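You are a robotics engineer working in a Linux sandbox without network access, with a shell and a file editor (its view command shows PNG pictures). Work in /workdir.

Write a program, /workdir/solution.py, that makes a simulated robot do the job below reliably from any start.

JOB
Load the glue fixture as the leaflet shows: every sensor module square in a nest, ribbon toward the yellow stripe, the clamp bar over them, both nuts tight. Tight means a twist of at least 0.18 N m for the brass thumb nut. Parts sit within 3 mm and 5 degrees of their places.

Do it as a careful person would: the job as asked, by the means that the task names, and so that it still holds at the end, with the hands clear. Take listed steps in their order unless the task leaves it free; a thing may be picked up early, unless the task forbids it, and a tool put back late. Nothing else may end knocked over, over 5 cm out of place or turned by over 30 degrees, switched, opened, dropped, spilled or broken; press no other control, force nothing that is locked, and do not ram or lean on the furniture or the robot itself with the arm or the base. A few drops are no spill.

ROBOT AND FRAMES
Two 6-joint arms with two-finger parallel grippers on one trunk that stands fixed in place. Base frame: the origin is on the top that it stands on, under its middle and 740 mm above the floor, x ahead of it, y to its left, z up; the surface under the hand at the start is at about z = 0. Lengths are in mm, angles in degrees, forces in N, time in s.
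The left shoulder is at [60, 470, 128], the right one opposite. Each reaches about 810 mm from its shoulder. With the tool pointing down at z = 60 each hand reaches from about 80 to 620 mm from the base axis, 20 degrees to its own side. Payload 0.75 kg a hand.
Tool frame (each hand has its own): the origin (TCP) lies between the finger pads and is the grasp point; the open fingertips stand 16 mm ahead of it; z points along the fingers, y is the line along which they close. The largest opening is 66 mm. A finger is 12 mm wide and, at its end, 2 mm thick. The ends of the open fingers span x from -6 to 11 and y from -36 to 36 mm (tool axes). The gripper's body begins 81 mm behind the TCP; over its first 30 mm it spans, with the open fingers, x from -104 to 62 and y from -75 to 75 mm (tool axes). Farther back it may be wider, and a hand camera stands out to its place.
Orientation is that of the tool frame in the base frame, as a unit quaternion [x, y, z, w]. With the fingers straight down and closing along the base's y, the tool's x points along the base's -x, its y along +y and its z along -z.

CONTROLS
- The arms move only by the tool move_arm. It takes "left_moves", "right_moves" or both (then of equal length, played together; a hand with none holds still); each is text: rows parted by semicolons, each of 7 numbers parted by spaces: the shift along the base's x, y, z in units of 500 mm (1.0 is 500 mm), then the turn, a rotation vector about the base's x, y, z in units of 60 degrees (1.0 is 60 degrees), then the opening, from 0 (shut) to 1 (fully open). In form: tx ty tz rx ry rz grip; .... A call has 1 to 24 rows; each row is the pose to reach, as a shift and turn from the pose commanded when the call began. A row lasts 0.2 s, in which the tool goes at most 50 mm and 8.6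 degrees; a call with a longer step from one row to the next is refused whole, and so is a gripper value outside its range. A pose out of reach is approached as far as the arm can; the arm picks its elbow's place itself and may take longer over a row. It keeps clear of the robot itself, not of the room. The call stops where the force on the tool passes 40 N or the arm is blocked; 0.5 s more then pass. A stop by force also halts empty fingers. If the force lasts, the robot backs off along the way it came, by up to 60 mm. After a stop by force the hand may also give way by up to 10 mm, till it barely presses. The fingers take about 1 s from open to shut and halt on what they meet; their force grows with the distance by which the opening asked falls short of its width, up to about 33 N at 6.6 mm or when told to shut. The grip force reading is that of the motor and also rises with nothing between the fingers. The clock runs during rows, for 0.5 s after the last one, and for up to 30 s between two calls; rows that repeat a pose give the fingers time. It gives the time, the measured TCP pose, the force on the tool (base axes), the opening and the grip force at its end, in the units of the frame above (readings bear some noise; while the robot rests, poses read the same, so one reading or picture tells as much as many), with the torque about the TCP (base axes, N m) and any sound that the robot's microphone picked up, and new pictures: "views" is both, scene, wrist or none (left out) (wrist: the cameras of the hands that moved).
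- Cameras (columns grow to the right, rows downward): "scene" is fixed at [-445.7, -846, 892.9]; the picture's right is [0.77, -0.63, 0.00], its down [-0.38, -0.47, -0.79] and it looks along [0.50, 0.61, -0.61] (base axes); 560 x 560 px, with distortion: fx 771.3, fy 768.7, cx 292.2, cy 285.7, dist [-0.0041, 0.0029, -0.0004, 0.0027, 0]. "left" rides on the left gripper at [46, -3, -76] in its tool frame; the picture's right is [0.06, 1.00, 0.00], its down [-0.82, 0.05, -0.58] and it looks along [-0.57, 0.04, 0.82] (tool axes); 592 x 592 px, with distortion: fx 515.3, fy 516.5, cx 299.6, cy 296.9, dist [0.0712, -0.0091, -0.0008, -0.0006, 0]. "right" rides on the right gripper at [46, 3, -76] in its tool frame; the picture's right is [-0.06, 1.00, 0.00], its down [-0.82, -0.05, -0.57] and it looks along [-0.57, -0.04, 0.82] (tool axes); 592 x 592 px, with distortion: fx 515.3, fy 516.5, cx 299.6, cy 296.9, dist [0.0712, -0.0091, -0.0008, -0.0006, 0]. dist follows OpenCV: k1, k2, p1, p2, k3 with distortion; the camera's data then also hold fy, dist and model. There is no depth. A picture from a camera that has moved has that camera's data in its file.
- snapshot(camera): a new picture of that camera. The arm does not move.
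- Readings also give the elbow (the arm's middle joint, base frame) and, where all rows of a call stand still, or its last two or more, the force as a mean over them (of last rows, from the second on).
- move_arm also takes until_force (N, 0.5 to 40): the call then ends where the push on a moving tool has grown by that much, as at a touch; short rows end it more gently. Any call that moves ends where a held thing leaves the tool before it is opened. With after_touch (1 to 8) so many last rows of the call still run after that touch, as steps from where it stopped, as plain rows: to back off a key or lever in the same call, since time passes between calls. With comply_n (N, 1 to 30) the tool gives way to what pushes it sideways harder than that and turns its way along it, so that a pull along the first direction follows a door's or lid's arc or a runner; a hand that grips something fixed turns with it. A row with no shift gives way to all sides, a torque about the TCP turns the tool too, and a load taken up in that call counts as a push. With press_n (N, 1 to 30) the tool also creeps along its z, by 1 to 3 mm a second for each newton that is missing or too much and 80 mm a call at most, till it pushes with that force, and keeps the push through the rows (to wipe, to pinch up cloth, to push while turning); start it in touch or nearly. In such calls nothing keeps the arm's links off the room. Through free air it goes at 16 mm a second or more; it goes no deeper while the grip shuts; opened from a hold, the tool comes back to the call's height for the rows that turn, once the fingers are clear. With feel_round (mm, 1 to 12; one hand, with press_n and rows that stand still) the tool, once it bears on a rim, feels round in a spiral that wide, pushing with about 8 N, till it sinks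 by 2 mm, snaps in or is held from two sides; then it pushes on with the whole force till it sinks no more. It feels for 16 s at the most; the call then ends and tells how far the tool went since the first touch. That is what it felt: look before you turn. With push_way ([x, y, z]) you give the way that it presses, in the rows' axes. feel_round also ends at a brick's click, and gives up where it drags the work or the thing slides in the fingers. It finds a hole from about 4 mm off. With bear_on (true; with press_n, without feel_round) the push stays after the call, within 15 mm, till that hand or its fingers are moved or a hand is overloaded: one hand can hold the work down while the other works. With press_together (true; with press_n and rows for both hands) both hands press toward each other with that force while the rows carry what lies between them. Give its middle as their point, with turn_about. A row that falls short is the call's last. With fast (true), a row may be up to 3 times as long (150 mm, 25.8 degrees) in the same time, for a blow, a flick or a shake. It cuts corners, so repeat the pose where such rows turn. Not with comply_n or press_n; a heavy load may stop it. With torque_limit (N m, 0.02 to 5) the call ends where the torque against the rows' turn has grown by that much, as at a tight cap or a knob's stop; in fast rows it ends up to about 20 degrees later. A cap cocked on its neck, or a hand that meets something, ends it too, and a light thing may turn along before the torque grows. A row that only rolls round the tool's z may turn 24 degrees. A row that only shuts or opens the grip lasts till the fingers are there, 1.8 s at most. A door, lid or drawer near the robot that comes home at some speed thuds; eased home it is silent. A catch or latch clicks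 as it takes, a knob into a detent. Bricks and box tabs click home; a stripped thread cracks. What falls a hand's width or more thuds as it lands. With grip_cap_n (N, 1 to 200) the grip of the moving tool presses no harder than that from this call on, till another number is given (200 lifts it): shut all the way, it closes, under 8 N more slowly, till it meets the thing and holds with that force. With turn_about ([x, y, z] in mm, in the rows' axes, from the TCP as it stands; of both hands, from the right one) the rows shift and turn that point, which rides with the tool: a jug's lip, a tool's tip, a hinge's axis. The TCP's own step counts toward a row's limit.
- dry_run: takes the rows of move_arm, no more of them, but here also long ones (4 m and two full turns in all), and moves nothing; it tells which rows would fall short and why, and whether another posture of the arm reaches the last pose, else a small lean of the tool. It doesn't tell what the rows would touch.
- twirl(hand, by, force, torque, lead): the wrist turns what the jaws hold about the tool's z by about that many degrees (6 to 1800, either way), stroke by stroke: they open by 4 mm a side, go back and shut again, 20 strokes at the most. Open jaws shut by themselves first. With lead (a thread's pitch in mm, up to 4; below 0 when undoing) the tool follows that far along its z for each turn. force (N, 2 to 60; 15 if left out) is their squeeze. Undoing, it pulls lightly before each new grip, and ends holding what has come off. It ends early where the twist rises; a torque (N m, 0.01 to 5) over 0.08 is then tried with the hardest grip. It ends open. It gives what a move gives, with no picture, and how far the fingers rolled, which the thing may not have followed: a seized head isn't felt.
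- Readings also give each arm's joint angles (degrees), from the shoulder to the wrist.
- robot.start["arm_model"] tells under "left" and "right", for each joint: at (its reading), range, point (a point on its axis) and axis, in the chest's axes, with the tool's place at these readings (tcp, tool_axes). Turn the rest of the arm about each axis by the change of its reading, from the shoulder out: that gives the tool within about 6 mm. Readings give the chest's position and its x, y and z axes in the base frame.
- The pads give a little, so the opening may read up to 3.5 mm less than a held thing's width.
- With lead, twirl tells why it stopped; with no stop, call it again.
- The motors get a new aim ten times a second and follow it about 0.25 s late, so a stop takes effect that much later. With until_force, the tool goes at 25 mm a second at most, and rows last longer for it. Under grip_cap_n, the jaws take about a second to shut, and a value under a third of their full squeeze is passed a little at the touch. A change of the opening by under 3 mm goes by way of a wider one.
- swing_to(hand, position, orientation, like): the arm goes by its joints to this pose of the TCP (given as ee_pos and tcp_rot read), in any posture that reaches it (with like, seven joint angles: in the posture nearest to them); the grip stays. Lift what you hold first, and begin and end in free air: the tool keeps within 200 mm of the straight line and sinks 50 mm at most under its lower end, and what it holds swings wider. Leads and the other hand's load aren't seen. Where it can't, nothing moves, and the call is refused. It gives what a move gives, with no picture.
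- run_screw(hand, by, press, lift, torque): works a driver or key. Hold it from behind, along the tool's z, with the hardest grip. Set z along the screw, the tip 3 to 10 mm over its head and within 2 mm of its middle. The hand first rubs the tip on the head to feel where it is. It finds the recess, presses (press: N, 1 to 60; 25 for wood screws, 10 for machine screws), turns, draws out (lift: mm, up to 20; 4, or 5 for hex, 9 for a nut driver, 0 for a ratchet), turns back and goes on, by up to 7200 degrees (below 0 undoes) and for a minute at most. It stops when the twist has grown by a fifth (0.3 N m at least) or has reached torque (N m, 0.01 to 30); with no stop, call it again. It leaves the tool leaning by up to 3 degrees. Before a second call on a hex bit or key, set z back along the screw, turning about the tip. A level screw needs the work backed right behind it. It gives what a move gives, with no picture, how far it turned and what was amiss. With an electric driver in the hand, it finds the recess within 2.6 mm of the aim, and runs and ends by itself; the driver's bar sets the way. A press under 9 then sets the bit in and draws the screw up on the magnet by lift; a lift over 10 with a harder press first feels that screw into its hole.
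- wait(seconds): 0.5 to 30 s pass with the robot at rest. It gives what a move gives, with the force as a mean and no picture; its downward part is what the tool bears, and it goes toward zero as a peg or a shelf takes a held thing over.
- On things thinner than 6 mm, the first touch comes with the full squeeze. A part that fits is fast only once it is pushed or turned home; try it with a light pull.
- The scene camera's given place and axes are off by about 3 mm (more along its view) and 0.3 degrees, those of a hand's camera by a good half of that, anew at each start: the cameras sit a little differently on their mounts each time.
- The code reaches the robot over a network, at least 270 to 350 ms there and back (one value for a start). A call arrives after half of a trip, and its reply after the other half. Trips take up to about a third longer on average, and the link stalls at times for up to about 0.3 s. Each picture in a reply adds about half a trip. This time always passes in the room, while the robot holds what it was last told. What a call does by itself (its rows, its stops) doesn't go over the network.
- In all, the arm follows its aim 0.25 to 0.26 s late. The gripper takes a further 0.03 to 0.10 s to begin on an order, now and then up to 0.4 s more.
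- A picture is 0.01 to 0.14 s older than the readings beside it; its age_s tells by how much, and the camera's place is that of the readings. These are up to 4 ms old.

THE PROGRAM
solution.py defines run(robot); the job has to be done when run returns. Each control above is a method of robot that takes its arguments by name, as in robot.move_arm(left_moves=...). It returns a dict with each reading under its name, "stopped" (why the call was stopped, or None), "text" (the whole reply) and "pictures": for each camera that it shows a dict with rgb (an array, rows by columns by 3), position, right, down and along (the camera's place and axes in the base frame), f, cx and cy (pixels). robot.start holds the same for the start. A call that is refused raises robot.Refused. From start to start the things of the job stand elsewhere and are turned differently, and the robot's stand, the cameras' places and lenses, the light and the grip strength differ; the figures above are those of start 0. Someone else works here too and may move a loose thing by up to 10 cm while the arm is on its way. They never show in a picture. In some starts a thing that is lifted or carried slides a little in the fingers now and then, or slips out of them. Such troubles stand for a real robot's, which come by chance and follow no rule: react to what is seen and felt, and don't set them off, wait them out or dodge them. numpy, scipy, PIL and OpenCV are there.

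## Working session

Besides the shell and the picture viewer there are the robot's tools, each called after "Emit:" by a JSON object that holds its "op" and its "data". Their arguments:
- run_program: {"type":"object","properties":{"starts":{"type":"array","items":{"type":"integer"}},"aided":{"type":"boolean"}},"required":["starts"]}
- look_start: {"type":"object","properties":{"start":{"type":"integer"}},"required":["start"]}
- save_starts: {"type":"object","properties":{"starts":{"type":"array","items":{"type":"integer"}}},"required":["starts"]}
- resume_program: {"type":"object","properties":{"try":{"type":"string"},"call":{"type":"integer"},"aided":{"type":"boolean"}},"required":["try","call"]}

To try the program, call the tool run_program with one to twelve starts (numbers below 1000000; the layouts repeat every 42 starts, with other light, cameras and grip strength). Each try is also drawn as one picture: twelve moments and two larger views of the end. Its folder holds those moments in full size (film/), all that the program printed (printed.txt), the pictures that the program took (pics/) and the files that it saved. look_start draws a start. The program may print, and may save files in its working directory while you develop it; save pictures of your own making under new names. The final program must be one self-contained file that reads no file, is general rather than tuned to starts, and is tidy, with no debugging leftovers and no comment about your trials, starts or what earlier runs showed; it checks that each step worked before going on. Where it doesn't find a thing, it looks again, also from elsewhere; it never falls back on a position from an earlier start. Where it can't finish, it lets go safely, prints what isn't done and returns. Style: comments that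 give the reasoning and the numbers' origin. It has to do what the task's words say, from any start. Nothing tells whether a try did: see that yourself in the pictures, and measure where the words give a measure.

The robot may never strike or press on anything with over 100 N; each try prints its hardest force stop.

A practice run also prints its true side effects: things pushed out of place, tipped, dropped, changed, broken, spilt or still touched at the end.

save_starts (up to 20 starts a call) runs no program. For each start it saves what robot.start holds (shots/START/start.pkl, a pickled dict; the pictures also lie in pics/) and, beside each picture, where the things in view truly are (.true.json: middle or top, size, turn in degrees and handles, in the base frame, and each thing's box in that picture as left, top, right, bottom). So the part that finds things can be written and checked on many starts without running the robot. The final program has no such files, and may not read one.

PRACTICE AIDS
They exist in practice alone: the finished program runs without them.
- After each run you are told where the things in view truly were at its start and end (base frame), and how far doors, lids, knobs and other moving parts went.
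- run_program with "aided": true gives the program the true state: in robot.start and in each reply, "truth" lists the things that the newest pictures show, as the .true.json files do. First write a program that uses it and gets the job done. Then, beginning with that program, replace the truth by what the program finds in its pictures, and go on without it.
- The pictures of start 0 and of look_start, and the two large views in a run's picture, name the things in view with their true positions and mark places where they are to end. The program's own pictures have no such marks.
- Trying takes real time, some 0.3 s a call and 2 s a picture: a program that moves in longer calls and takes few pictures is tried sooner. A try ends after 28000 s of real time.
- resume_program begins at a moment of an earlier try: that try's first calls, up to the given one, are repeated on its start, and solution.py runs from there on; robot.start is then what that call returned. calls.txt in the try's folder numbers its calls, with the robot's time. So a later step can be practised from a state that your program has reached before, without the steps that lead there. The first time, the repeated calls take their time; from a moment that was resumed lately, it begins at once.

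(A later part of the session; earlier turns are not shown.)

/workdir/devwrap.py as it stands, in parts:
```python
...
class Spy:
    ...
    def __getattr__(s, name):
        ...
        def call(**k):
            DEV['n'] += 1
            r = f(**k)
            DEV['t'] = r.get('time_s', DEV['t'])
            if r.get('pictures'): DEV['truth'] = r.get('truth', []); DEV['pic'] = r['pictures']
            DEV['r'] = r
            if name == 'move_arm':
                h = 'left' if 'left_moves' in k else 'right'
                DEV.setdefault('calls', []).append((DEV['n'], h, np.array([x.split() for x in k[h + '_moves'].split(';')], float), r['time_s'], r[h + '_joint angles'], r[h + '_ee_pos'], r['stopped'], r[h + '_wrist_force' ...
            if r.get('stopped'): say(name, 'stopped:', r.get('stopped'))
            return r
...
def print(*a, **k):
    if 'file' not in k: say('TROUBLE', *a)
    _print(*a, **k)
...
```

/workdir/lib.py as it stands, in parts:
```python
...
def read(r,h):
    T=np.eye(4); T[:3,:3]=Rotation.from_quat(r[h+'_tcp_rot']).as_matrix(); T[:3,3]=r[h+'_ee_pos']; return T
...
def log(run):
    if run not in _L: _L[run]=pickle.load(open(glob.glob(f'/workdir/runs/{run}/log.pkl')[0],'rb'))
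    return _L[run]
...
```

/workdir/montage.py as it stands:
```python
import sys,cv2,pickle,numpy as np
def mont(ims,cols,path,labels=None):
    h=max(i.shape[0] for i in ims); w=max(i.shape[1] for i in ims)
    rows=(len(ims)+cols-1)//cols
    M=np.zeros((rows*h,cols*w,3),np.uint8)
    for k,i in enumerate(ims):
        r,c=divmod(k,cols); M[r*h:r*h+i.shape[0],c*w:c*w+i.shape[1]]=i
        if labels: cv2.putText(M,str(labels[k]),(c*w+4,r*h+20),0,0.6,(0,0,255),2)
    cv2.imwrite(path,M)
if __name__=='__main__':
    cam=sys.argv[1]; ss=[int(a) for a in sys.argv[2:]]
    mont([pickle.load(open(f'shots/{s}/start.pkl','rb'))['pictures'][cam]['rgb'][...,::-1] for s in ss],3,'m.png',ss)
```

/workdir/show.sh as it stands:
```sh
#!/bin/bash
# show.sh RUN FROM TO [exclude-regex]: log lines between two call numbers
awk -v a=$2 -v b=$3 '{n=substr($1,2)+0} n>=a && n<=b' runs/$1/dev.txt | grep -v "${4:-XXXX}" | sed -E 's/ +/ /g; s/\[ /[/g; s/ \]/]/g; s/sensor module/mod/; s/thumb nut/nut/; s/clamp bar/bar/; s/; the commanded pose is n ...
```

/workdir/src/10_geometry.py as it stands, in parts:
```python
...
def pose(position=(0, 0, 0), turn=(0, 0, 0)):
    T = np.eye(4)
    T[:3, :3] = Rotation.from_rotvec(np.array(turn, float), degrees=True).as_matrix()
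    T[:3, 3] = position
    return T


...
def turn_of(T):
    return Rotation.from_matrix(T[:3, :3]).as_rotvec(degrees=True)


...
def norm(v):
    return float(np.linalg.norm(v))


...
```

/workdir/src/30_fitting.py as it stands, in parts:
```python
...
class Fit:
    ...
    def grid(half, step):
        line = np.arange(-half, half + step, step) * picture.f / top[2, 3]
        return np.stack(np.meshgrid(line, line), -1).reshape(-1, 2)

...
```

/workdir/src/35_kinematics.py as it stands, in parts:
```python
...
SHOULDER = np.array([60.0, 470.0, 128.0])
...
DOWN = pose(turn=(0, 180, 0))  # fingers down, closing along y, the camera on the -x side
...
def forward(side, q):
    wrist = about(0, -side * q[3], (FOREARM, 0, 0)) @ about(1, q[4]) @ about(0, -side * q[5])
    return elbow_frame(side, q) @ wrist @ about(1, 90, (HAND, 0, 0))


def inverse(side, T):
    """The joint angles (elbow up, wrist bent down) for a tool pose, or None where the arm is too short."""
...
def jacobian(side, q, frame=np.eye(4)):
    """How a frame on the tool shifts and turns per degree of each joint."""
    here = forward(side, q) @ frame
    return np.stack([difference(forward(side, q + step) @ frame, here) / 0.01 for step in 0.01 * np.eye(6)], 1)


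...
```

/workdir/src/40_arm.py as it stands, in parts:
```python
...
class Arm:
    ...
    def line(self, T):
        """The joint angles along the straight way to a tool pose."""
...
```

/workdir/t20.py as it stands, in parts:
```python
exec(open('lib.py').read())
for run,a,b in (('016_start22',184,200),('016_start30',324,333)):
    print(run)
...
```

View /workdir/tmp.png

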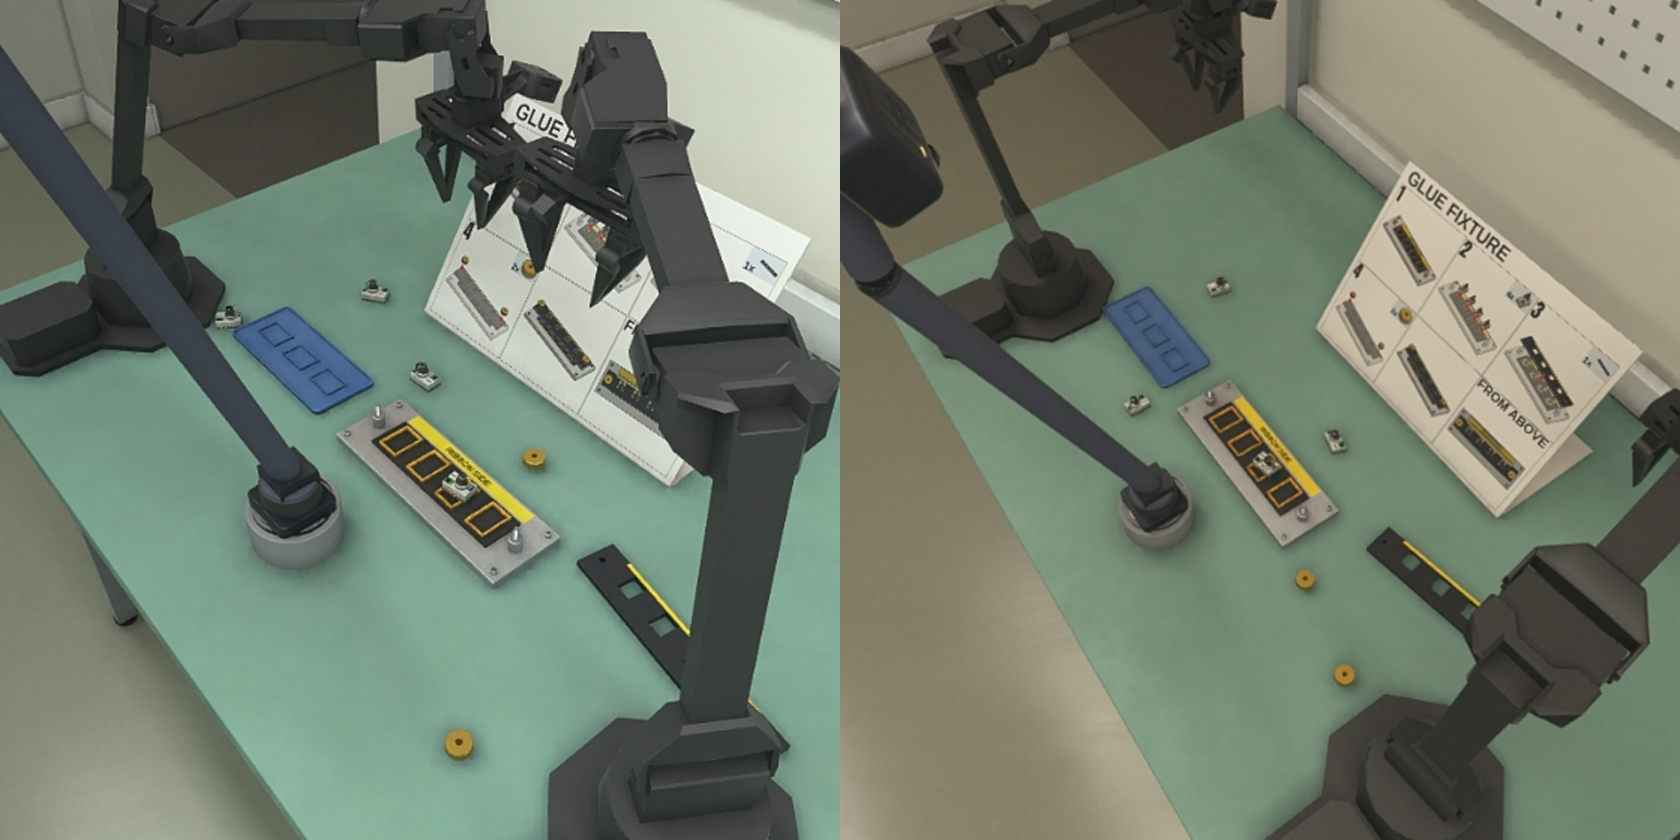

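```bash
cd /workdir && grep -n "TROUBLE\|PICK\|INSERT\|SCREW\|SET DOWN\|PUT ASIDE\|stopped\|SEARCH\|THREAD" runs/016_start9/dev.txt | sed -E 's/ +/ /g' | cut -c1-150 | head -70
```

```text
12:[34 109s] PICK right sensor module [212.9 -96.9 21.3 -0.3 -1.1 -83.1] lean 0 width 20.3
27:[50 168s] INSERT [ 0. -25. 16. 0. 0. 0.] q [ 68.6 16.7 103.1 -0.6 59.8 -28.3]
48:[70 206s] PICK right sensor module [307.5 6.8 0.1 0.5 0.3 69.8] lean 0 width 20.3
61:[85 236s] INSERT [ 0. 25. 16. 0. 0. 0.] q [62.7 44.1 61.4 -0. 73.4 -7.3]
202:[187 423s] TROUBLE Trying anew: the sensor module does not go in
203:[188 424s] PUT ASIDE
204:[188 424s] SET DOWN [ 90. -80. 0. 0. 0. -0.9]
216:[201 450s] PICK left sensor module [94.4 64.8 -0.2 -1.2 0.8 61.7] lean 0 width 20.3
228:[218 486s] INSERT [ 0. 75. 16. 0. 0. 0.] q [ 84.7 18.2 105.2 0.1 56.6 146.8]
248:[237 522s] PICK right sensor module [ 90.7 -79.4 -0.2 0. 0. -0.9] lean 0 width 20.3
263:[254 559s] INSERT [ 0. 25. 16. 0. 0. 0.] q [ 84.6 16.6 107.6 0.4 55.4 85.6]
288:[272 591s] PICK right sensor module [ 293.8 -149.5 -2.1 0.5 1. 46.2] lean 0 width 20.3
303:[288 620s] INSERT [ 0. -75. 16. 0. 0. 0.] q [ 53.7 18. 105. -0.2 57. 7.7]
324:[308 658s] PICK right clamp bar [ 286.3 -407.9 5.5 -0.4 -0.7 3.2] lean 0 width 45.8
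336:[321 683s] INSERT [ 0. 0. 28. 0. 0. 0.] q [ 15.1 -9.1 142.2 0.6 47.6 -77.2]
364:[341 722s] PICK right thumb nut [ 87.6 -183.6 -0.3 -0.2 0.3 -0. ] lean 0 width 25.5
379:[357 756s] SCREW [ 0. 118. 36. 0. 0. -60.]
397:[375 794s] THREAD True [ -0.3 118. 44.6]
434:[437 946s] move_arm stopped: stopped in row 17 (right hand): the torque grew by the amount asked; the commanded pose is now the measured one
447:[459 991s] move_arm stopped: stopped in row 7 (right hand): the torque grew by the amount asked; the commanded pose is now the measured one
460:[482 1047s] move_arm stopped: stopped in row 3 (right hand): the torque grew by the amount asked; the commanded pose is now the measured one
467:[493 1071s] move_arm stopped: stopped in row 18 (right hand): the torque grew by the amount asked; the commanded pose is now the measured one
480:[538 1126s] move_arm stopped: stopped in row 2 (right hand): the held thing left the tool; the commanded pose is now the measured one
481:[538 1126s] TROUBLE Trying anew: the right arm was stopped (stopped in row 2 (right hand): the held thing left the tool; the commanded pose is now
486:[543 1140s] TROUBLE Trying anew: the thumb nut is not where it was
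487:[543 1140s] SEARCH [array([216.8, 20.8, 43.2])]
491:[545 1146s] PICK right thumb nut [ 216.5 -393.3 -1.9 -0.2 0.1 -0. ] lean 0 width 25.5
503:[562 1182s] SCREW [ 0. 118. 36. 0. 0. -60.]
529:[589 1238s] move_arm stopped: stopped in row 4 (right hand): the force on the tool passed its limit at 44 N (the readings are from after the stop)
530:[589 1238s] TROUBLE Trying anew: the right arm was stopped (stopped in row 4 (right hand): the force on the tool passed its limit at 44 N (the rea
531:[590 1239s] PUT ASIDE
532:[590 1239s] SET DOWN [130. 40. 0. 0. 0. -1.1]
544:[603 1268s] PICK left thumb nut [129.9 40. -0.8 0. 0. -1.1] lean 0 width 25.5
559:[620 1310s] SCREW [ 0. 118. 36. -0. -0. -90.]
577:[638 1348s] move_arm stopped: stopped in row 4 (left hand): the torque grew by the amount asked; the commanded pose is now the measured one
580:[640 1352s] THREAD True [ -2.3 113.8 48.4]
586:[651 1376s] move_arm stopped: stopped in row 2 (left hand): the torque grew by the amount asked; the commanded pose is now the measured one
593:[662 1396s] move_arm stopped: stopped in row 8 (left hand): the torque grew by the amount asked; the commanded pose is now the measured one
615:[742 1496s] TROUBLE Trying anew: the thumb nut is not seated
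619:[744 1501s] TROUBLE Trying anew: the thumb nut is not where it was
620:[744 1501s] SEARCH [array([216.3, 21.9, 36.8])]
622:[795 1640s] TROUBLE Trying anew: a thumb nut is nowhere to be seen
623:[795 1640s] SEARCH []
624:[843 1782s] TROUBLE Trying anew: a thumb nut is nowhere to be seen
625:[843 1782s] SEARCH []
626:[891 1923s] TROUBLE Trying anew: a thumb nut is nowhere to be seen
627:[891 1923s] SEARCH []
628:[939 2064s] TROUBLE Trying anew: a thumb nut is nowhere to be seen
629:[939 2064s] SEARCH []
630:[987 2201s] TROUBLE Trying anew: a thumb nut is nowhere to be seen
631:[987 2201s] SEARCH []
632:[1035 2339s] TROUBLE Trying anew: a thumb nut is nowhere to be seen
633:[1035 2339s] SEARCH []
634:[1083 2476s] TROUBLE Trying anew: a thumb nut is nowhere to be seen
635:[1083 2476s] SEARCH []
636:[1131 2616s] TROUBLE Trying anew: a thumb nut is nowhere to be seen
637:[1131 2616s] SEARCH []
638:[1179 2756s] TROUBLE Trying anew: a thumb nut is nowhere to be seen
650:[1179 2756s] TROUBLE Traceback (most recent call last):
```

```bash
cd /workdir && W=170 ./show.sh 016_start30 34 72 fixture; echo; W=170 ./show.sh 016_start9 70 104 fixture
```

```text
[34 109s] leaflet [474. -86. 0. 0. 0. 2.] 0
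[34 109s] tray [387. 261. 0. 0. 0. 12.] 0
[34 109s] mod [328.5 -216.6 3.2 0.6 0.9 -106.1] 74
[34 109s] mod [265.6 -90.4 19.3 -7.8 -8.9 -81.3] 132
[34 109s] mod [394.9 -20.2 0. 0.4 1.3 66.2] 91
[34 109s] mod [336.3 204.2 1.2 -0.7 -0.7 -58.6] 84
[34 109s] bar [166.3 -357.1 0.7 0.2 -1.4 -85.3] 257
[34 109s] nut [72.1 -97.1 0.3 -0.2 0.6 0.] 45
[34 109s] nut [345.7 -11.3 -4.2 0.2 -0.2 -0.] 52
[34 109s] offsets [0.1 -0.3 0.6 2.4 -4. -1.5] [-0.8 -0.4 0.6 -0.3 -0.3 1.]
[34 109s] PICK right mod [265.6 -90.4 19.3 -7.8 -8.9 -81.3] lean 0 width 20.3
[37 147s] mod 0.79/180 moved [2.2 -0.1 0.7 -0.4 -9.7 0.3] at [0.6 -36. 20. -7.2 -7.8 -80.2] true [0. -34. 19.5] yaw -80 tilt 10
[37 147s] mod 0.79/180 moved [0. 0. 0. 0. -0.1 -0.] at [0.6 -36. 20. -7.2 -7.9 -80.2] true [0. -34. 19.5] yaw -80 tilt 10
[39 150s] mod 0.85/231 moved [2.1 -0.7 -0. -0.9 -10. -0.1] at [0.6 -35.9 20. -7.7 -7.7 -80.2] true [0. -34. 19.5] yaw -80 tilt 10
[39 150s] mod 0.86/232 moved [0. -0. -0. -0. -0. 0.] at [0.6 -35.9 20. -7.7 -7.7 -80.2] true [0. -34. 19.5] yaw -80 tilt 10
[40 153s] slow [0.6 0.2 3.3 0.4 -0.2 0.]
[42 157s] slow [1. 1.5 1.6 -0.2 -0.3 -0.1]
[43 158s] slow [1.7 2.5 4.4 0.8 -0. 0.]
[43 158s] nudge from [2.7 4. 4.1 0.7 -0.3 -0.1]
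[48 169s] settled [-1.2 0.5 5.3 -0.9 0.5 0.2]
[49 171s] opening 0 -> 21.3
[51 173s] mod 0.50/147 moved [-1.5 0.1 0.4 -0.2 5.1 0.2] at [1.8 -30.8 26.1 -4.3 -3.2 -78.9] true [1. -28. 24.5] yaw -79 tilt 8
[51 173s] mod 0.86/267 moved [-3.4 0.1 0.1 0.1 1.7 0.3] at [1.5 -29. 25.5 -6.4 -6.3 -78.7] true [1. -28. 24.5] yaw -79 tilt 8
[51 173s] INSERT [0. -25. 16. 0. 0. 0.] q [64.1 26.7 88.8 -5.1 71.2 145.8]
[54 181s] mod 0.78/247 moved [0. -0. -0.1 0.2 0.1 -0.2] at [-1.5 -24.8 66.5 -0.3 2. -0.1] true [-1. -25. 66.5] yaw 0 tilt 2
[54 181s] off_slot [1.6 51.3] rel [-1.5 0.4 50.6 -0.2 1.9 -0.2] tips [0.1 -0.1 1.2]
[56 184s] mod 0.88/283 moved [-0. -0. 0.2 -0. -0.3 0.] at [0.1 -26.1 32.8 0. -0.3 -0.3] true [0. -26. 32.5] yaw 0 tilt 1
[56 184s] off_slot [1.1 16.6] rel [-0.2 -1. 16.5 -0. -0.4 -0.2] tips [0.1 -0.1 1.]
[57 187s] slow [-0.6 1.9 1. 0.3 -0.1 0.1]
[58 189s] slow [-0.3 0.2 1.1 -0.2 0.1 -0.1]
[58 189s] nudge from [-0.9 2.1 0.8 0. 0. 0.1]
[63 198s] settled [-0.4 -0.3 1.5 -0.9 -0.3 -0.1]
[64 199s] mod 0.88/282 moved [0. 0. -0. 0.1 -0. -0.] at [0.6 -24.8 21.2 1. 0.3 0.] true [1. -25. 20.5] yaw 0 tilt 1
[64 199s] off_slot [1.1 5.3] rel [1. 0.2 5.1 1. 0.1 -0.] tips [0.1 -0.1 1.]
[66 204s] slow [0.2 -0.7 -1.6 0.1 0. 0.1]
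[67 206s] slow [-1. -1.9 -2.8 -0.5 0.3 0.]
[68 208s] slow [0.4 1.1 0.5 0. -0. 0.]
[68 208s] nudge from [-0.4 -1.5 0.2 -0.3 0.3 0.1]

[70 206s] PICK right mod [307.5 6.8 0.1 0.5 0.3 69.8] lean 0 width 20.3
[72 213s] mod 0.83/208 moved [-0.2 0.2 0.2 1.5 0.3 0.6] at [94.2 105.3 0.3 1.1 1.1 71.2] true [95. 55. 0.5] yaw 71 tilt 0
[72 213s] mod 0.83/209 moved [0. 0.1 -0. 0.3 -0. 0.1] at [94.2 105.4 0.3 1.4 1.3 71.2] true [95. 55. 0.5] yaw 71 tilt 0
[74 216s] mod 0.87/250 moved [0. 0.7 -0.1 1.7 0.1 -0.2] at [94.5 104.6 0.2 1.4 1.1 71.] true [95. 55. 0.5] yaw 71 tilt 0
[74 216s] mod 0.86/250 moved [0. 0. -0. 0.2 -0. 0.] at [94.4 104.6 0.2 1.6 1.2 71.1] true [95. 55. 0.5] yaw 71 tilt 0
[75 218s] slow [-1.6 -1. -1.1 0. 0.2 0.2]
[77 222s] slow [1.5 2.5 9.4 0.7 -0.3 -0.3]
[77 222s] nudge from [1.5 2.5 5.4 0.7 -0.3 -0.3]
[82 232s] settled [-0.5 -1.1 6.2 -0.5 0.3 -0.1]
[83 233s] opening 0 -> 20.8
[85 236s] mod 0.83/277 moved [0.3 0.2 0.1 0.9 -0.2 -0.5] at [94.2 106.1 6.6 1.1 0.3 70.6] true [93. 56. 6.5] yaw 70 tilt 0
[85 236s] INSERT [0. 25. 16. 0. 0. 0.] q [62.7 44.1 61.4 -0. 73.4 -7.3]
[88 243s] mod 0.82/273 moved [0. 0. 0.1 0.1 -0.4 -0.1] at [1.7 24.7 77.7 -1.7 -2. 0.2] true [2. -25. 77.5] yaw 0 tilt 3
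[88 243s] off_slot [2.6 63.4] rel [2.6 -0.2 62.4 -1.6 -2.4 0.1] tips [2.5 -0.3 -0.5]
[90 246s] mod 0.85/281 moved [-0.1 -0. -0.1 -0.1 0.4 0.1] at [-3.2 24.4 32.4 -0.4 0. 0.1] true [-4. -26. 31.5] yaw 0 tilt 1
[90 246s] off_slot [4.4 16.6] rel [-4.3 -0.8 16.5 -0.6 0. 0.2] tips [2.6 -0.2 -0.4]
[91 249s] slow [0.9 0.9 1.4 -0.1 -0.1 0.4]
[92 251s] slow [0.7 1.8 2.3 0.1 -0.4 -0.1]
[92 251s] nudge from [1.6 2.7 2. 0.1 -0.5 0.4]
[95 257s] settled [0.1 0.4 2.5 -0.6 -0. -0.]
[96 258s] mod 0.83/277 moved [0. 0.1 -0. 0.4 -0.2 0.1] at [-0. 24.9 20.3 1. -0.2 0.2] true [0. -25. 19.5] yaw 0 tilt 0
[96 258s] off_slot [0.4 4.3] rel [-0. 0.3 3.9 1.1 -0.5 0.2] tips [2.5 -0.4 -0.4]
[97 261s] pushed [0. 0.1 -6.2 -0.6 0.2 -0.]
[98 262s] mod 0.84/282 moved [-0. 0. 0. 0. -0. 0.] at [-0. 25.4 20.1 1.7 -0.7 0.2] true [0. -25. 19.5] yaw 0 tilt 1
[98 262s] off_slot [0.5 4.4] rel [-0. 0.5 3.9 1.7 -0.8 0.2] tips [2.5 -0.4 -0.4]
[98 262s] nudge from [0.3 -0. -3.9 -1.7 0.9 -0.2]
[100 266s] mod 0.84/279 moved [0. -0. -0. -0. 0. 0.] at [-0. 25.5 19.8 1.7 -0.8 0.2] true [0. -25. 19.5] yaw 0 tilt 1
[100 266s] off_slot [0.5 4.4] rel [-0. 0.5 3.8 1.8 -0.9 0.2] tips [2.5 -0.4 -0.4]
[100 266s] nudge from [0.3 -0. -3.9 -1.7 1. -0.2]
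[102 269s] mod 0.85/283 moved [-0. -0. 0. -0. 0. 0.] at [-0. 25.5 19.8 1.7 -0.9 0.1] true [0. -25. 19.5] yaw 0 tilt 1
[102 269s] off_slot [0.5 4.4] rel [-0. 0.5 3.7 1.7 -1. 0.1] tips [2.5 -0.4 -0.4]
[102 269s] nudge from [0.3 -0. -3.8 -1.6 1. -0.1]
[104 272s] mod 0.84/280 moved [-0. -0. -0. -0. 0. 0.] at [0.1 25.5 19.7 1.7 -1. 0.1] true [0. -25. 19.5] yaw 0 tilt 1
[104 272s] off_slot [0.5 4.3] rel [-0. 0.4 3.7 1.7 -1. 0.1] tips [2.5 -0.4 -0.4]
[104 272s] nudge from [0.3 -0. -3.8 -1.6 1. -0.1]
```

```bash
cd /workdir && cat > t24.py <<'E'
exec(open('lib.py').read())
import matplotlib; matplotlib.use('Agg'); import matplotlib.pyplot as plt
def series(run,hand,nmax):
    L=log(run); side=1 if hand=='left' else -1
    q=np.delete(L['start'][hand+'_joint angles'],2); C=DOWN.copy(); C[:3,3]=L['start'][hand+'_ee_pos']
    out=[]; prev=q
    for n,h,rows,t,j,p,st,F in L['calls']:
        if h!=hand: continue
        if n>nmax or st: break
        d=rows[-1,:6]*np.repeat((500,60),3); C=pose(C[:3,3]+d[:3],d[3:])@pose(turn=turn_of(C))
        q=np.delete(j,2); q=q+np.linalg.pinv(jacobian(side,q)[:3])@(p-forward(side,q)[:3,3])
        out.append((n,inverse(side,C),q,q-prev,len(rows),t)); prev=q
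    return out
fig,ax=plt.subplots(4,5,figsize=(20,14))
for r,(run,hand,nmax) in enumerate((('016_start30','right',324),('016_start9','right',360),('016_start22','left',184),('016_start1','right',400))):
    S=series(run,hand,nmax); side=1 if hand=='left' else -1
    lag=np.array([s[1]-s[2] for s in S]); Q=np.array([s[2] for s in S]); dq=np.array([s[3] for s in S])
    rad=np.array([norm(forward(side,q)[:2,3]-SHOULDER[:2]*(1,side)) for q in Q])
    for k in range(5):
        x=rad if k<3 else Q[:,5]
        ax[r,k].scatter(x,lag[:,k],c=np.where(dq[:,k]>.05,'r',np.where(dq[:,k]<-.05,'b','0.7')),s=10); ax[r,k].set_title(f'{run} {hand} joint {k}'); ax[r,k].grid()
plt.tight_layout(); plt.savefig('tmp.png',dpi=80)
E
python t24.py
```

```text
Traceback (most recent call last):
  File "/workdir/t24.py", line 2, in <module>
    import matplotlib; matplotlib.use('Agg'); import matplotlib.pyplot as plt
    ^^^^^^^^^^^^^^^^^
ModuleNotFoundError: No module named 'matplotlib'
```

View /workdir/tmp.png

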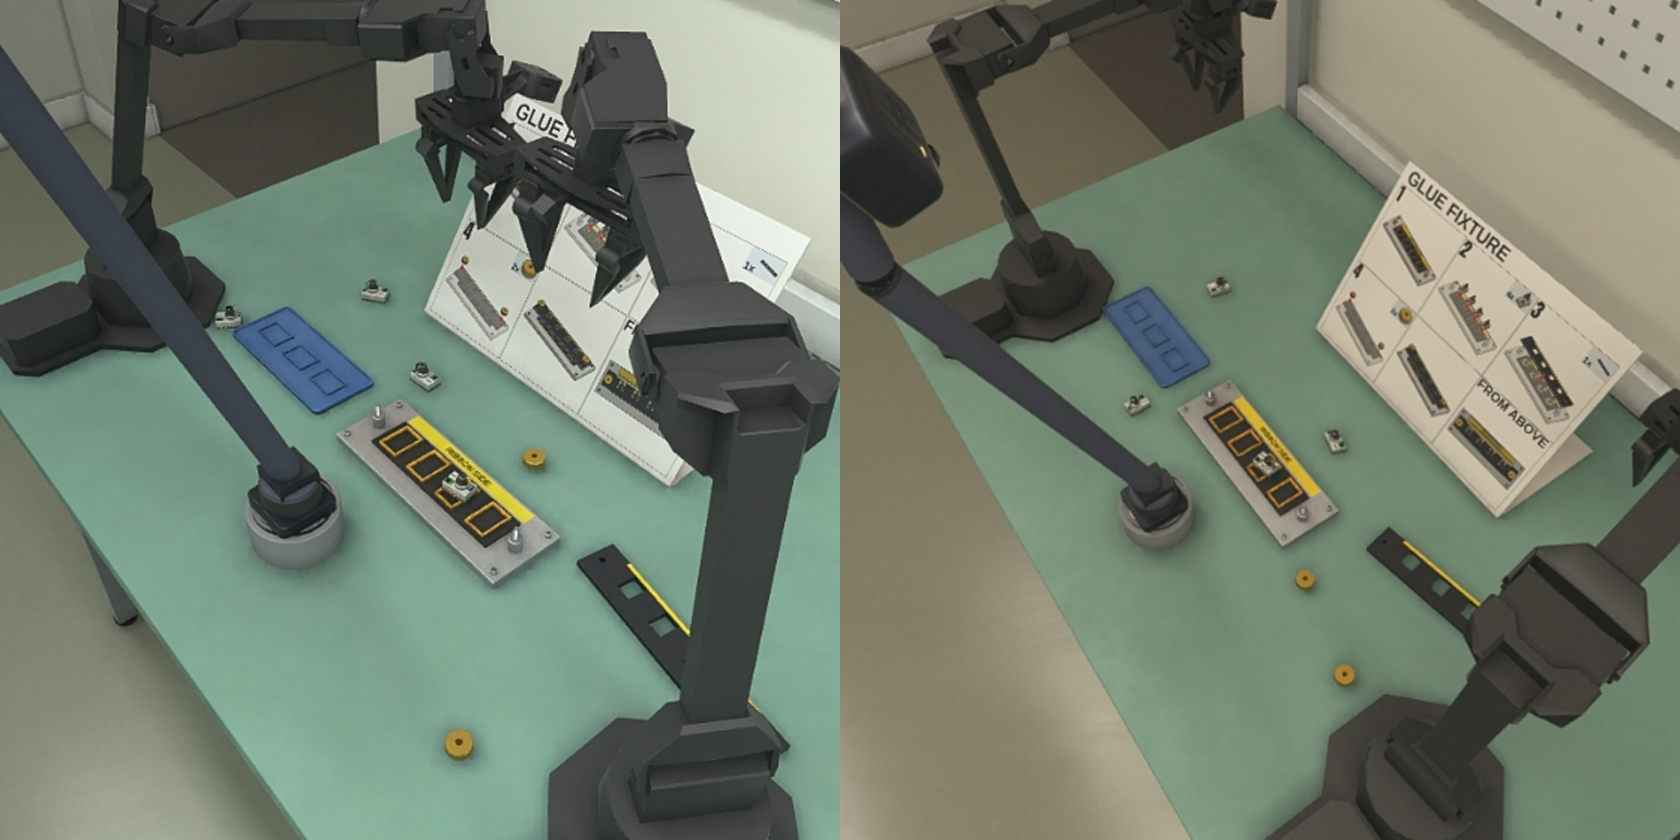

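```bash
cd /workdir && cat >> lib.py <<'E'
def scatter(x,y,c=None,title='',size=(380,270)):
    x,y=np.asarray(x,float),np.asarray(y,float); w,h=size; im=np.full((h,w,3),255,np.uint8)
    x0,x1,y0,y1=x.min(),x.max()+1e-6,*np.percentile(y,[.5,99.5]); y0,y1=y0-.1*(y1-y0),y1+.1*(y1-y0)+1e-6
    for v in np.linspace(y0,y1,6)[1:-1]:
        r=int(h-(v-y0)/(y1-y0)*h); cv2.line(im,(0,r),(w,r),(225,)*3); cv2.putText(im,'%.2f'%v,(0,r),0,.38,(0,0,0))
    for k in range(len(x)): cv2.circle(im,(int(35+(x[k]-x0)/(x1-x0)*(w-40)),int(h-(y[k]-y0)/(y1-y0)*h)),2,c[k] if c is not None else (0,0,0),-1)
    cv2.putText(im,'%s x %.0f..%.0f'%(title,x0,x1),(30,12),0,.42,(0,0,0)); cv2.rectangle(im,(0,0),(w-1,h-1),(0,0,0)); return im
def series(run,hand,nmax=1e9):
    L=log(run); side=1 if hand=='left' else -1
    q=np.delete(L['start'][hand+'_joint angles'],2); C=DOWN.copy(); C[:3,3]=L['start'][hand+'_ee_pos']
    out=[]; prev=q
    for n,h,rows,t,j,p,st,F in L['calls']:
        if h!=hand: continue
        if n>nmax or st: break
        d=rows[-1,:6]*np.repeat((500,60),3); C=pose(C[:3,3]+d[:3],d[3:])@pose(turn=turn_of(C))
        q=np.delete(j,2); q=q+np.linalg.pinv(jacobian(side,q)[:3])@(p-forward(side,q)[:3,3])
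        out.append((n,inverse(side,C),q,q-prev,len(rows),t,C,F)); prev=q
    return out
E
cat > t24.py <<'E'
exec(open('lib.py').read())
R=[]
for r,(run,hand,nmax) in enumerate((('016_start30','right',324),('016_start9','right',360),('016_start22','left',184),('016_start1','right',400))):
    S=series(run,hand,nmax); side=1 if hand=='left' else -1
    lag=np.array([s[1]-s[2] for s in S]); Q=np.array([s[2] for s in S]); dq=np.array([s[3] for s in S])
    rad=np.array([norm(forward(side,q)[:2,3]-SHOULDER[:2]*(1,side)) for q in Q])
    R.append(np.hstack([scatter(rad if k<3 else Q[:,5],lag[:,k],[(0,0,255) if d>.05 else (255,0,0) if d<-.05 else (170,)*3 for d in dq[:,k]],f'{run[4:]} j{k}') for k in range(5)]))
cv2.imwrite('tmp.png',np.vstack(R))
E
python t24.py
```

```text
(no output)
```

View /workdir/tmp.png

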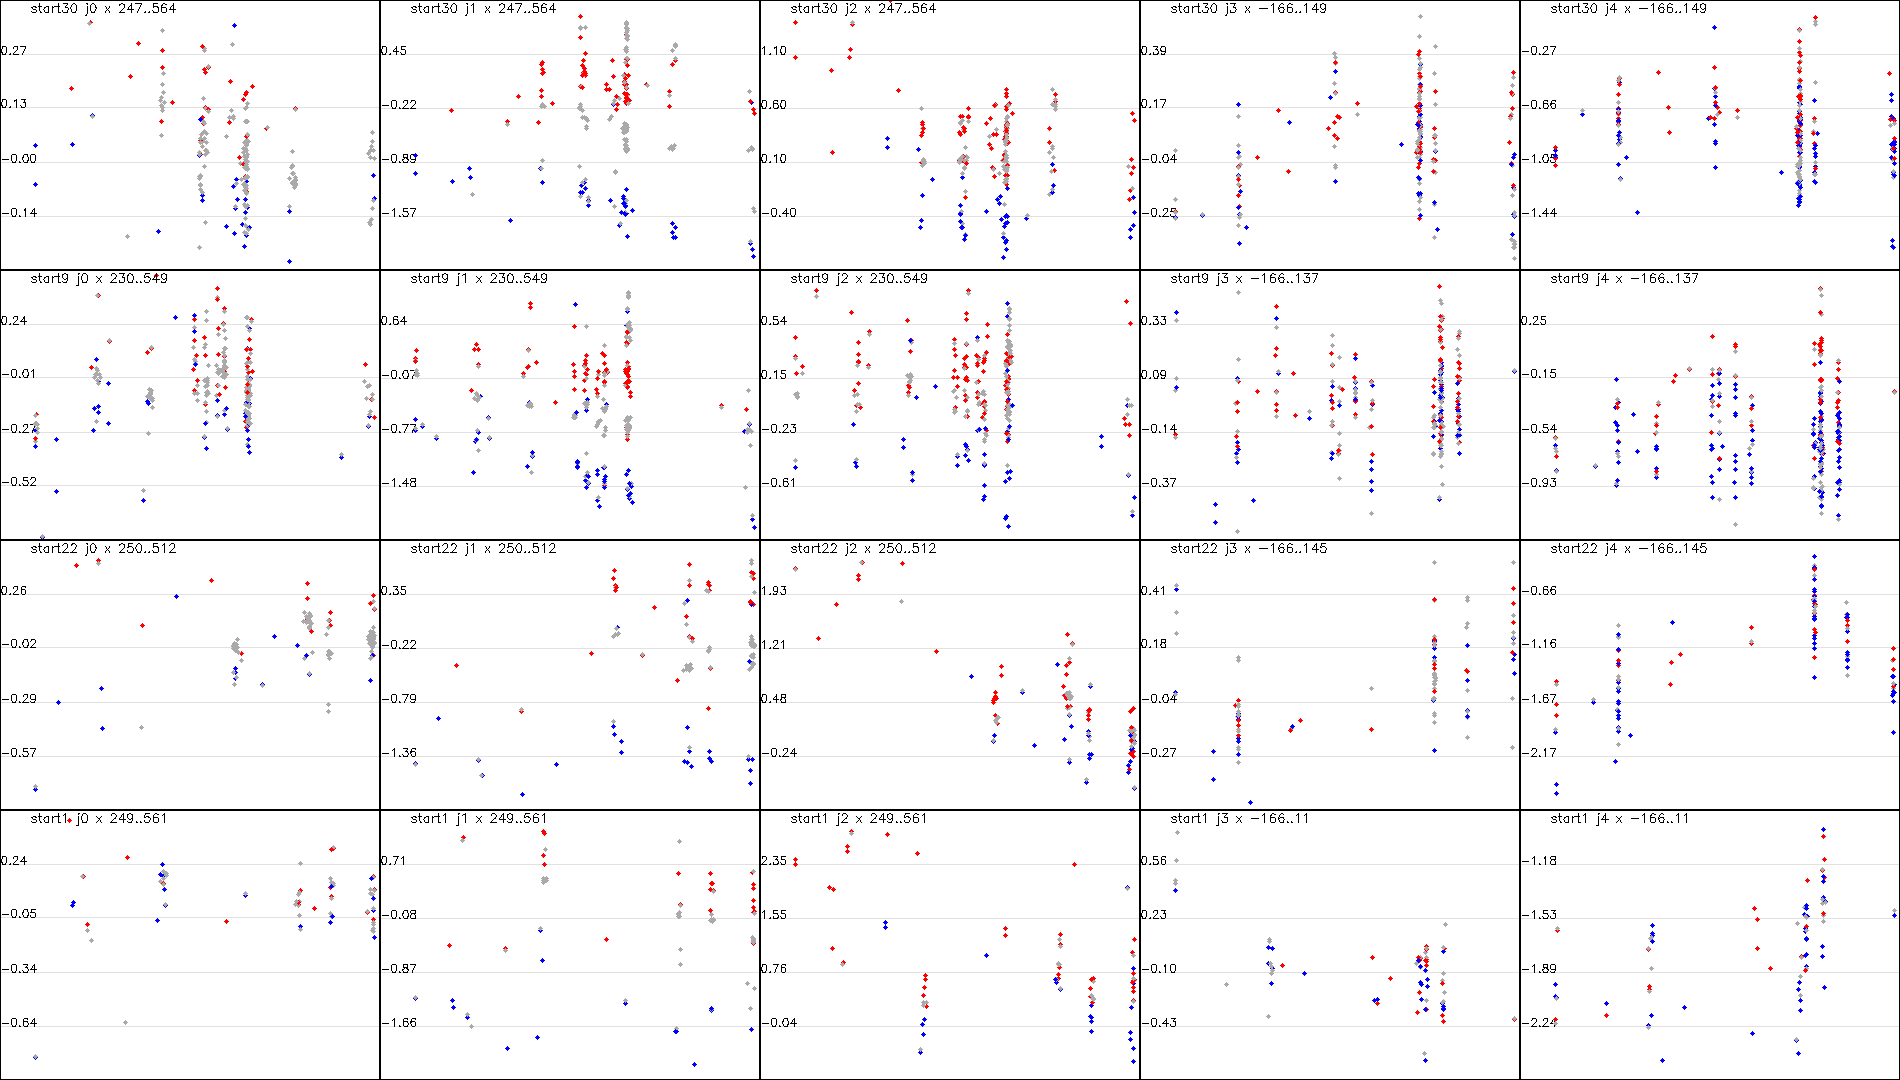

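```bash
cd /workdir && cat > t25.py <<'E'
exec(open('lib.py').read())
S=series('016_start9','right',360); side=-1
for s in S:
    if 70<=s[0]<=98: print(s[0],s[4],'lag',(s[1]-s[2])[:5],'dq',s[3][:5],'F',s[7],'tau',(jacobian(side,s[2])[:3].T@s[7]*57.3/1000)[:3])
R=[]
for r,(run,hand,nmax) in enumerate((('016_start30','right',324),('016_start9','right',360),('016_start22','left',184))):
    S=series(run,hand,nmax); side=1 if hand=='left' else -1
    S=[s for s in S if forward(side,s[2])[2,3]<150]
    lag=np.array([s[1]-s[2] for s in S]); dq=np.array([s[3] for s in S])
    tau=np.array([jacobian(side,s[2])[:3].T@s[7]*57.3/1000 for s in S])
    R.append(np.hstack([scatter(tau[:,k]*100,lag[:,k],[(0,0,255) if d>.05 else (255,0,0) if d<-.05 else (170,)*3 for d in dq[:,k]],f'{run[4:]} j{k}') for k in range(5)]))
cv2.imwrite('tmp.png',np.vstack(R))
E
python t25.py
```

```text
70 3 lag [-0.09 -1.15 -0.47 -0.2  -0.36] dq [ 0.04 -1.42 -1.39  0.27  2.82] F [0.7, 1.8, -3.4] tau [0.03 1.21 0.29]
71 20 lag [-0.24 -0.23 -0.54  0.08 -0.14] dq [ -4.12  34.43 -55.07  -1.11  24.73] F [-4.0, -9.4, -0.7] tau [-0.4   0.94  2.58]
72 1 lag [-0.24 -0.23 -0.53  0.08 -0.13] dq [-0.01  0.   -0.01 -0.   -0.01] F [-3.2, -8.3, -0.5] tau [-0.52  0.76  2.21]
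73 4 lag [-0.19 -0.67 -0.18  0.19 -0.41] dq [-0.25 -0.12  5.26  0.52 -6.54] F [2.0, 5.4, 1.6] tau [ 0.38 -1.33 -1.96]
74 1 lag [-0.18 -0.67 -0.25 -0.   -0.29] dq [-0.01 -0.01  0.08  0.2  -0.12] F [1.8, 5.0, 0.5] tau [ 0.37 -0.7  -1.52]
75 3 lag [-0.17 -0.95  0.54  0.18 -0.76] dq [-0.01  0.01  0.25 -0.31 -0.65] F [1.4, 4.8, 1.4] tau [ 0.52 -1.17 -1.7 ]
76 4 lag [-0.11 -0.48  0.69  0.1  -0.91] dq [-0.04  1.47  1.95  0.32 -2.39] F [-0.1, 0.6, 1.8] tau [ 0.2  -1.03 -0.66]
77 6 lag [ 0.05 -1.49 -0.18  0.05 -0.23] dq [ 0.12 -0.01  1.5  -0.19 -1.69] F [5.4, 9.3, -1.1] tau [-0.31 -0.63 -2.74]
78 3 lag [-0.03 -0.76 -0.13 -0.01 -0.19] dq [-0.04 -0.06  0.34  0.09 -0.13] F [2.1, 3.2, 1.4] tau [-0.22 -1.19 -1.49]
79 9 lag [-0.05 -0.74 -0.11  0.05 -0.71] dq [ 0.02 -0.02 -0.02 -0.09 -0.71] F [-0.7, -3.1, 0.4] tau [-0.43  0.14  0.78]
80 4 lag [-0.05 -0.77 -0.04  0.04 -1.02] dq [ 0.    0.03 -0.06  0.   -0.08] F [-2.8, -3.9, 0.7] tau [0.39 0.16 1.15]
81 4 lag [-0.06 -0.77 -0.    0.03 -1.21] dq [ 0.    0.01 -0.04 -0.   -0.04] F [-0.9, -2.4, 1.8] tau [-0.16 -0.68  0.21]
82 4 lag [-0.05 -0.74 -0.04  0.01 -0.81] dq [-0.   -0.03  0.04 -0.   -0.55] F [2.3, 3.5, 3.8] tau [-0.25 -2.54 -2.29]
83 1 lag [-0.11 -0.76 -0.05  0.03 -0.42] dq [ 0.07  0.02  0.   -0.02 -0.4 ] F [2.0, 4.7, 0.9] tau [ 0.19 -1.08 -1.73]
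84 4 lag [-0.09 -1.92 -0.83 -0.06  0.08] dq [-0.02 -0.23 -0.68  0.09  0.84] F [0.7, 1.5, -4.2] tau [0.03 2.11 0.77]
85 1 lag [-0.11 -1.87 -0.8  -0.08  0.04] dq [ 0.02 -0.05 -0.03  0.01  0.04] F [0.7, 1.9, -5.0] tau [0.13 2.51 0.9 ]
86 6 lag [-0.2  -2.02 -0.69  0.    0.1 ] dq [ 0.1  -2.33 -7.27 -0.1   9.55] F [1.8, 2.0, -3.7] tau [-0.38  1.9   0.53]
87 13 lag [ 0.26 -1.48  0.31 -0.12 -0.69] dq [  6.83 -22.89  36.45  -3.09 -10.46] F [3.5, 7.9, -0.2] tau [-0.12 -0.22 -2.52]
88 1 lag [ 0.25 -1.45  0.26 -0.11 -0.67] dq [ 0.01 -0.03  0.05 -0.   -0.03] F [2.8, 6.8, -0.5] tau [-0.02 -0.05 -2.06]
89 6 lag [-0.33  0.03  0.32  0.35 -0.98] dq [-0.46  2.67  5.24  2.38 -8.5 ] F [0.3, 0.6, 2.5] tau [-0.03 -1.13 -0.88]
90 1 lag [-0.32  0.02  0.28  0.36 -0.93] dq [-0.    0.02  0.04 -0.   -0.05] F [0.4, 1.2, 2.6] tau [ 0.03 -1.22 -1.11]
91 6 lag [-0.33  0.09  0.14  0.23 -0.64] dq [-0.58  0.43  0.83  0.31 -1.85] F [-0.6, 1.0, 2.7] tau [ 0.4  -1.23 -0.97]
92 5 lag [-0.18  0.05  0.1  -0.16 -0.56] dq [-0.16  0.23  0.62  0.38 -0.6 ] F [-1.0, 0.7, 4.8] tau [ 0.51 -2.08 -1.36]
93 3 lag [-0.22 -0.63  0.18  0.14 -0.69] dq [ 0.06  0.01  0.01 -0.17  0.04] F [-0.6, -0.8, 1.0] tau [ 0.11 -0.34  0.07]
94 8 lag [-0.22 -0.6   0.15 -0.04 -1.08] dq [-0.   -0.02  0.03 -0.1  -0.61] F [0.4, 1.4, 0.8] tau [ 0.06 -0.48 -0.72]
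95 4 lag [-0.2  -0.62  0.12 -0.1  -1.08] dq [-0.02  0.02  0.03 -0.01 -0.35] F [0.8, 2.4, 4.4] tau [ 0.06 -2.13 -2.03]
96 1 lag [-0.2  -0.59  0.08 -0.1  -1.02] dq [-0.   -0.03  0.04  0.   -0.06] F [-0.5, 2.0, 4.0] tau [ 0.52 -1.89 -1.65]
97 9 lag [-0.19  1.05  0.3  -0.11 -1.13] dq [-0.01 -0.43  0.66 -0.   -0.91] F [-2.9, -6.4, 19.6] tau [ 0.14 -7.76 -2.69]
98 1 lag [-0.19  1.05  0.3  -0.11 -1.13] dq [0. 0. 0. 0. 0.] F [-2.9, -6.4, 19.9] tau [ 0.14 -7.89 -2.77]
```

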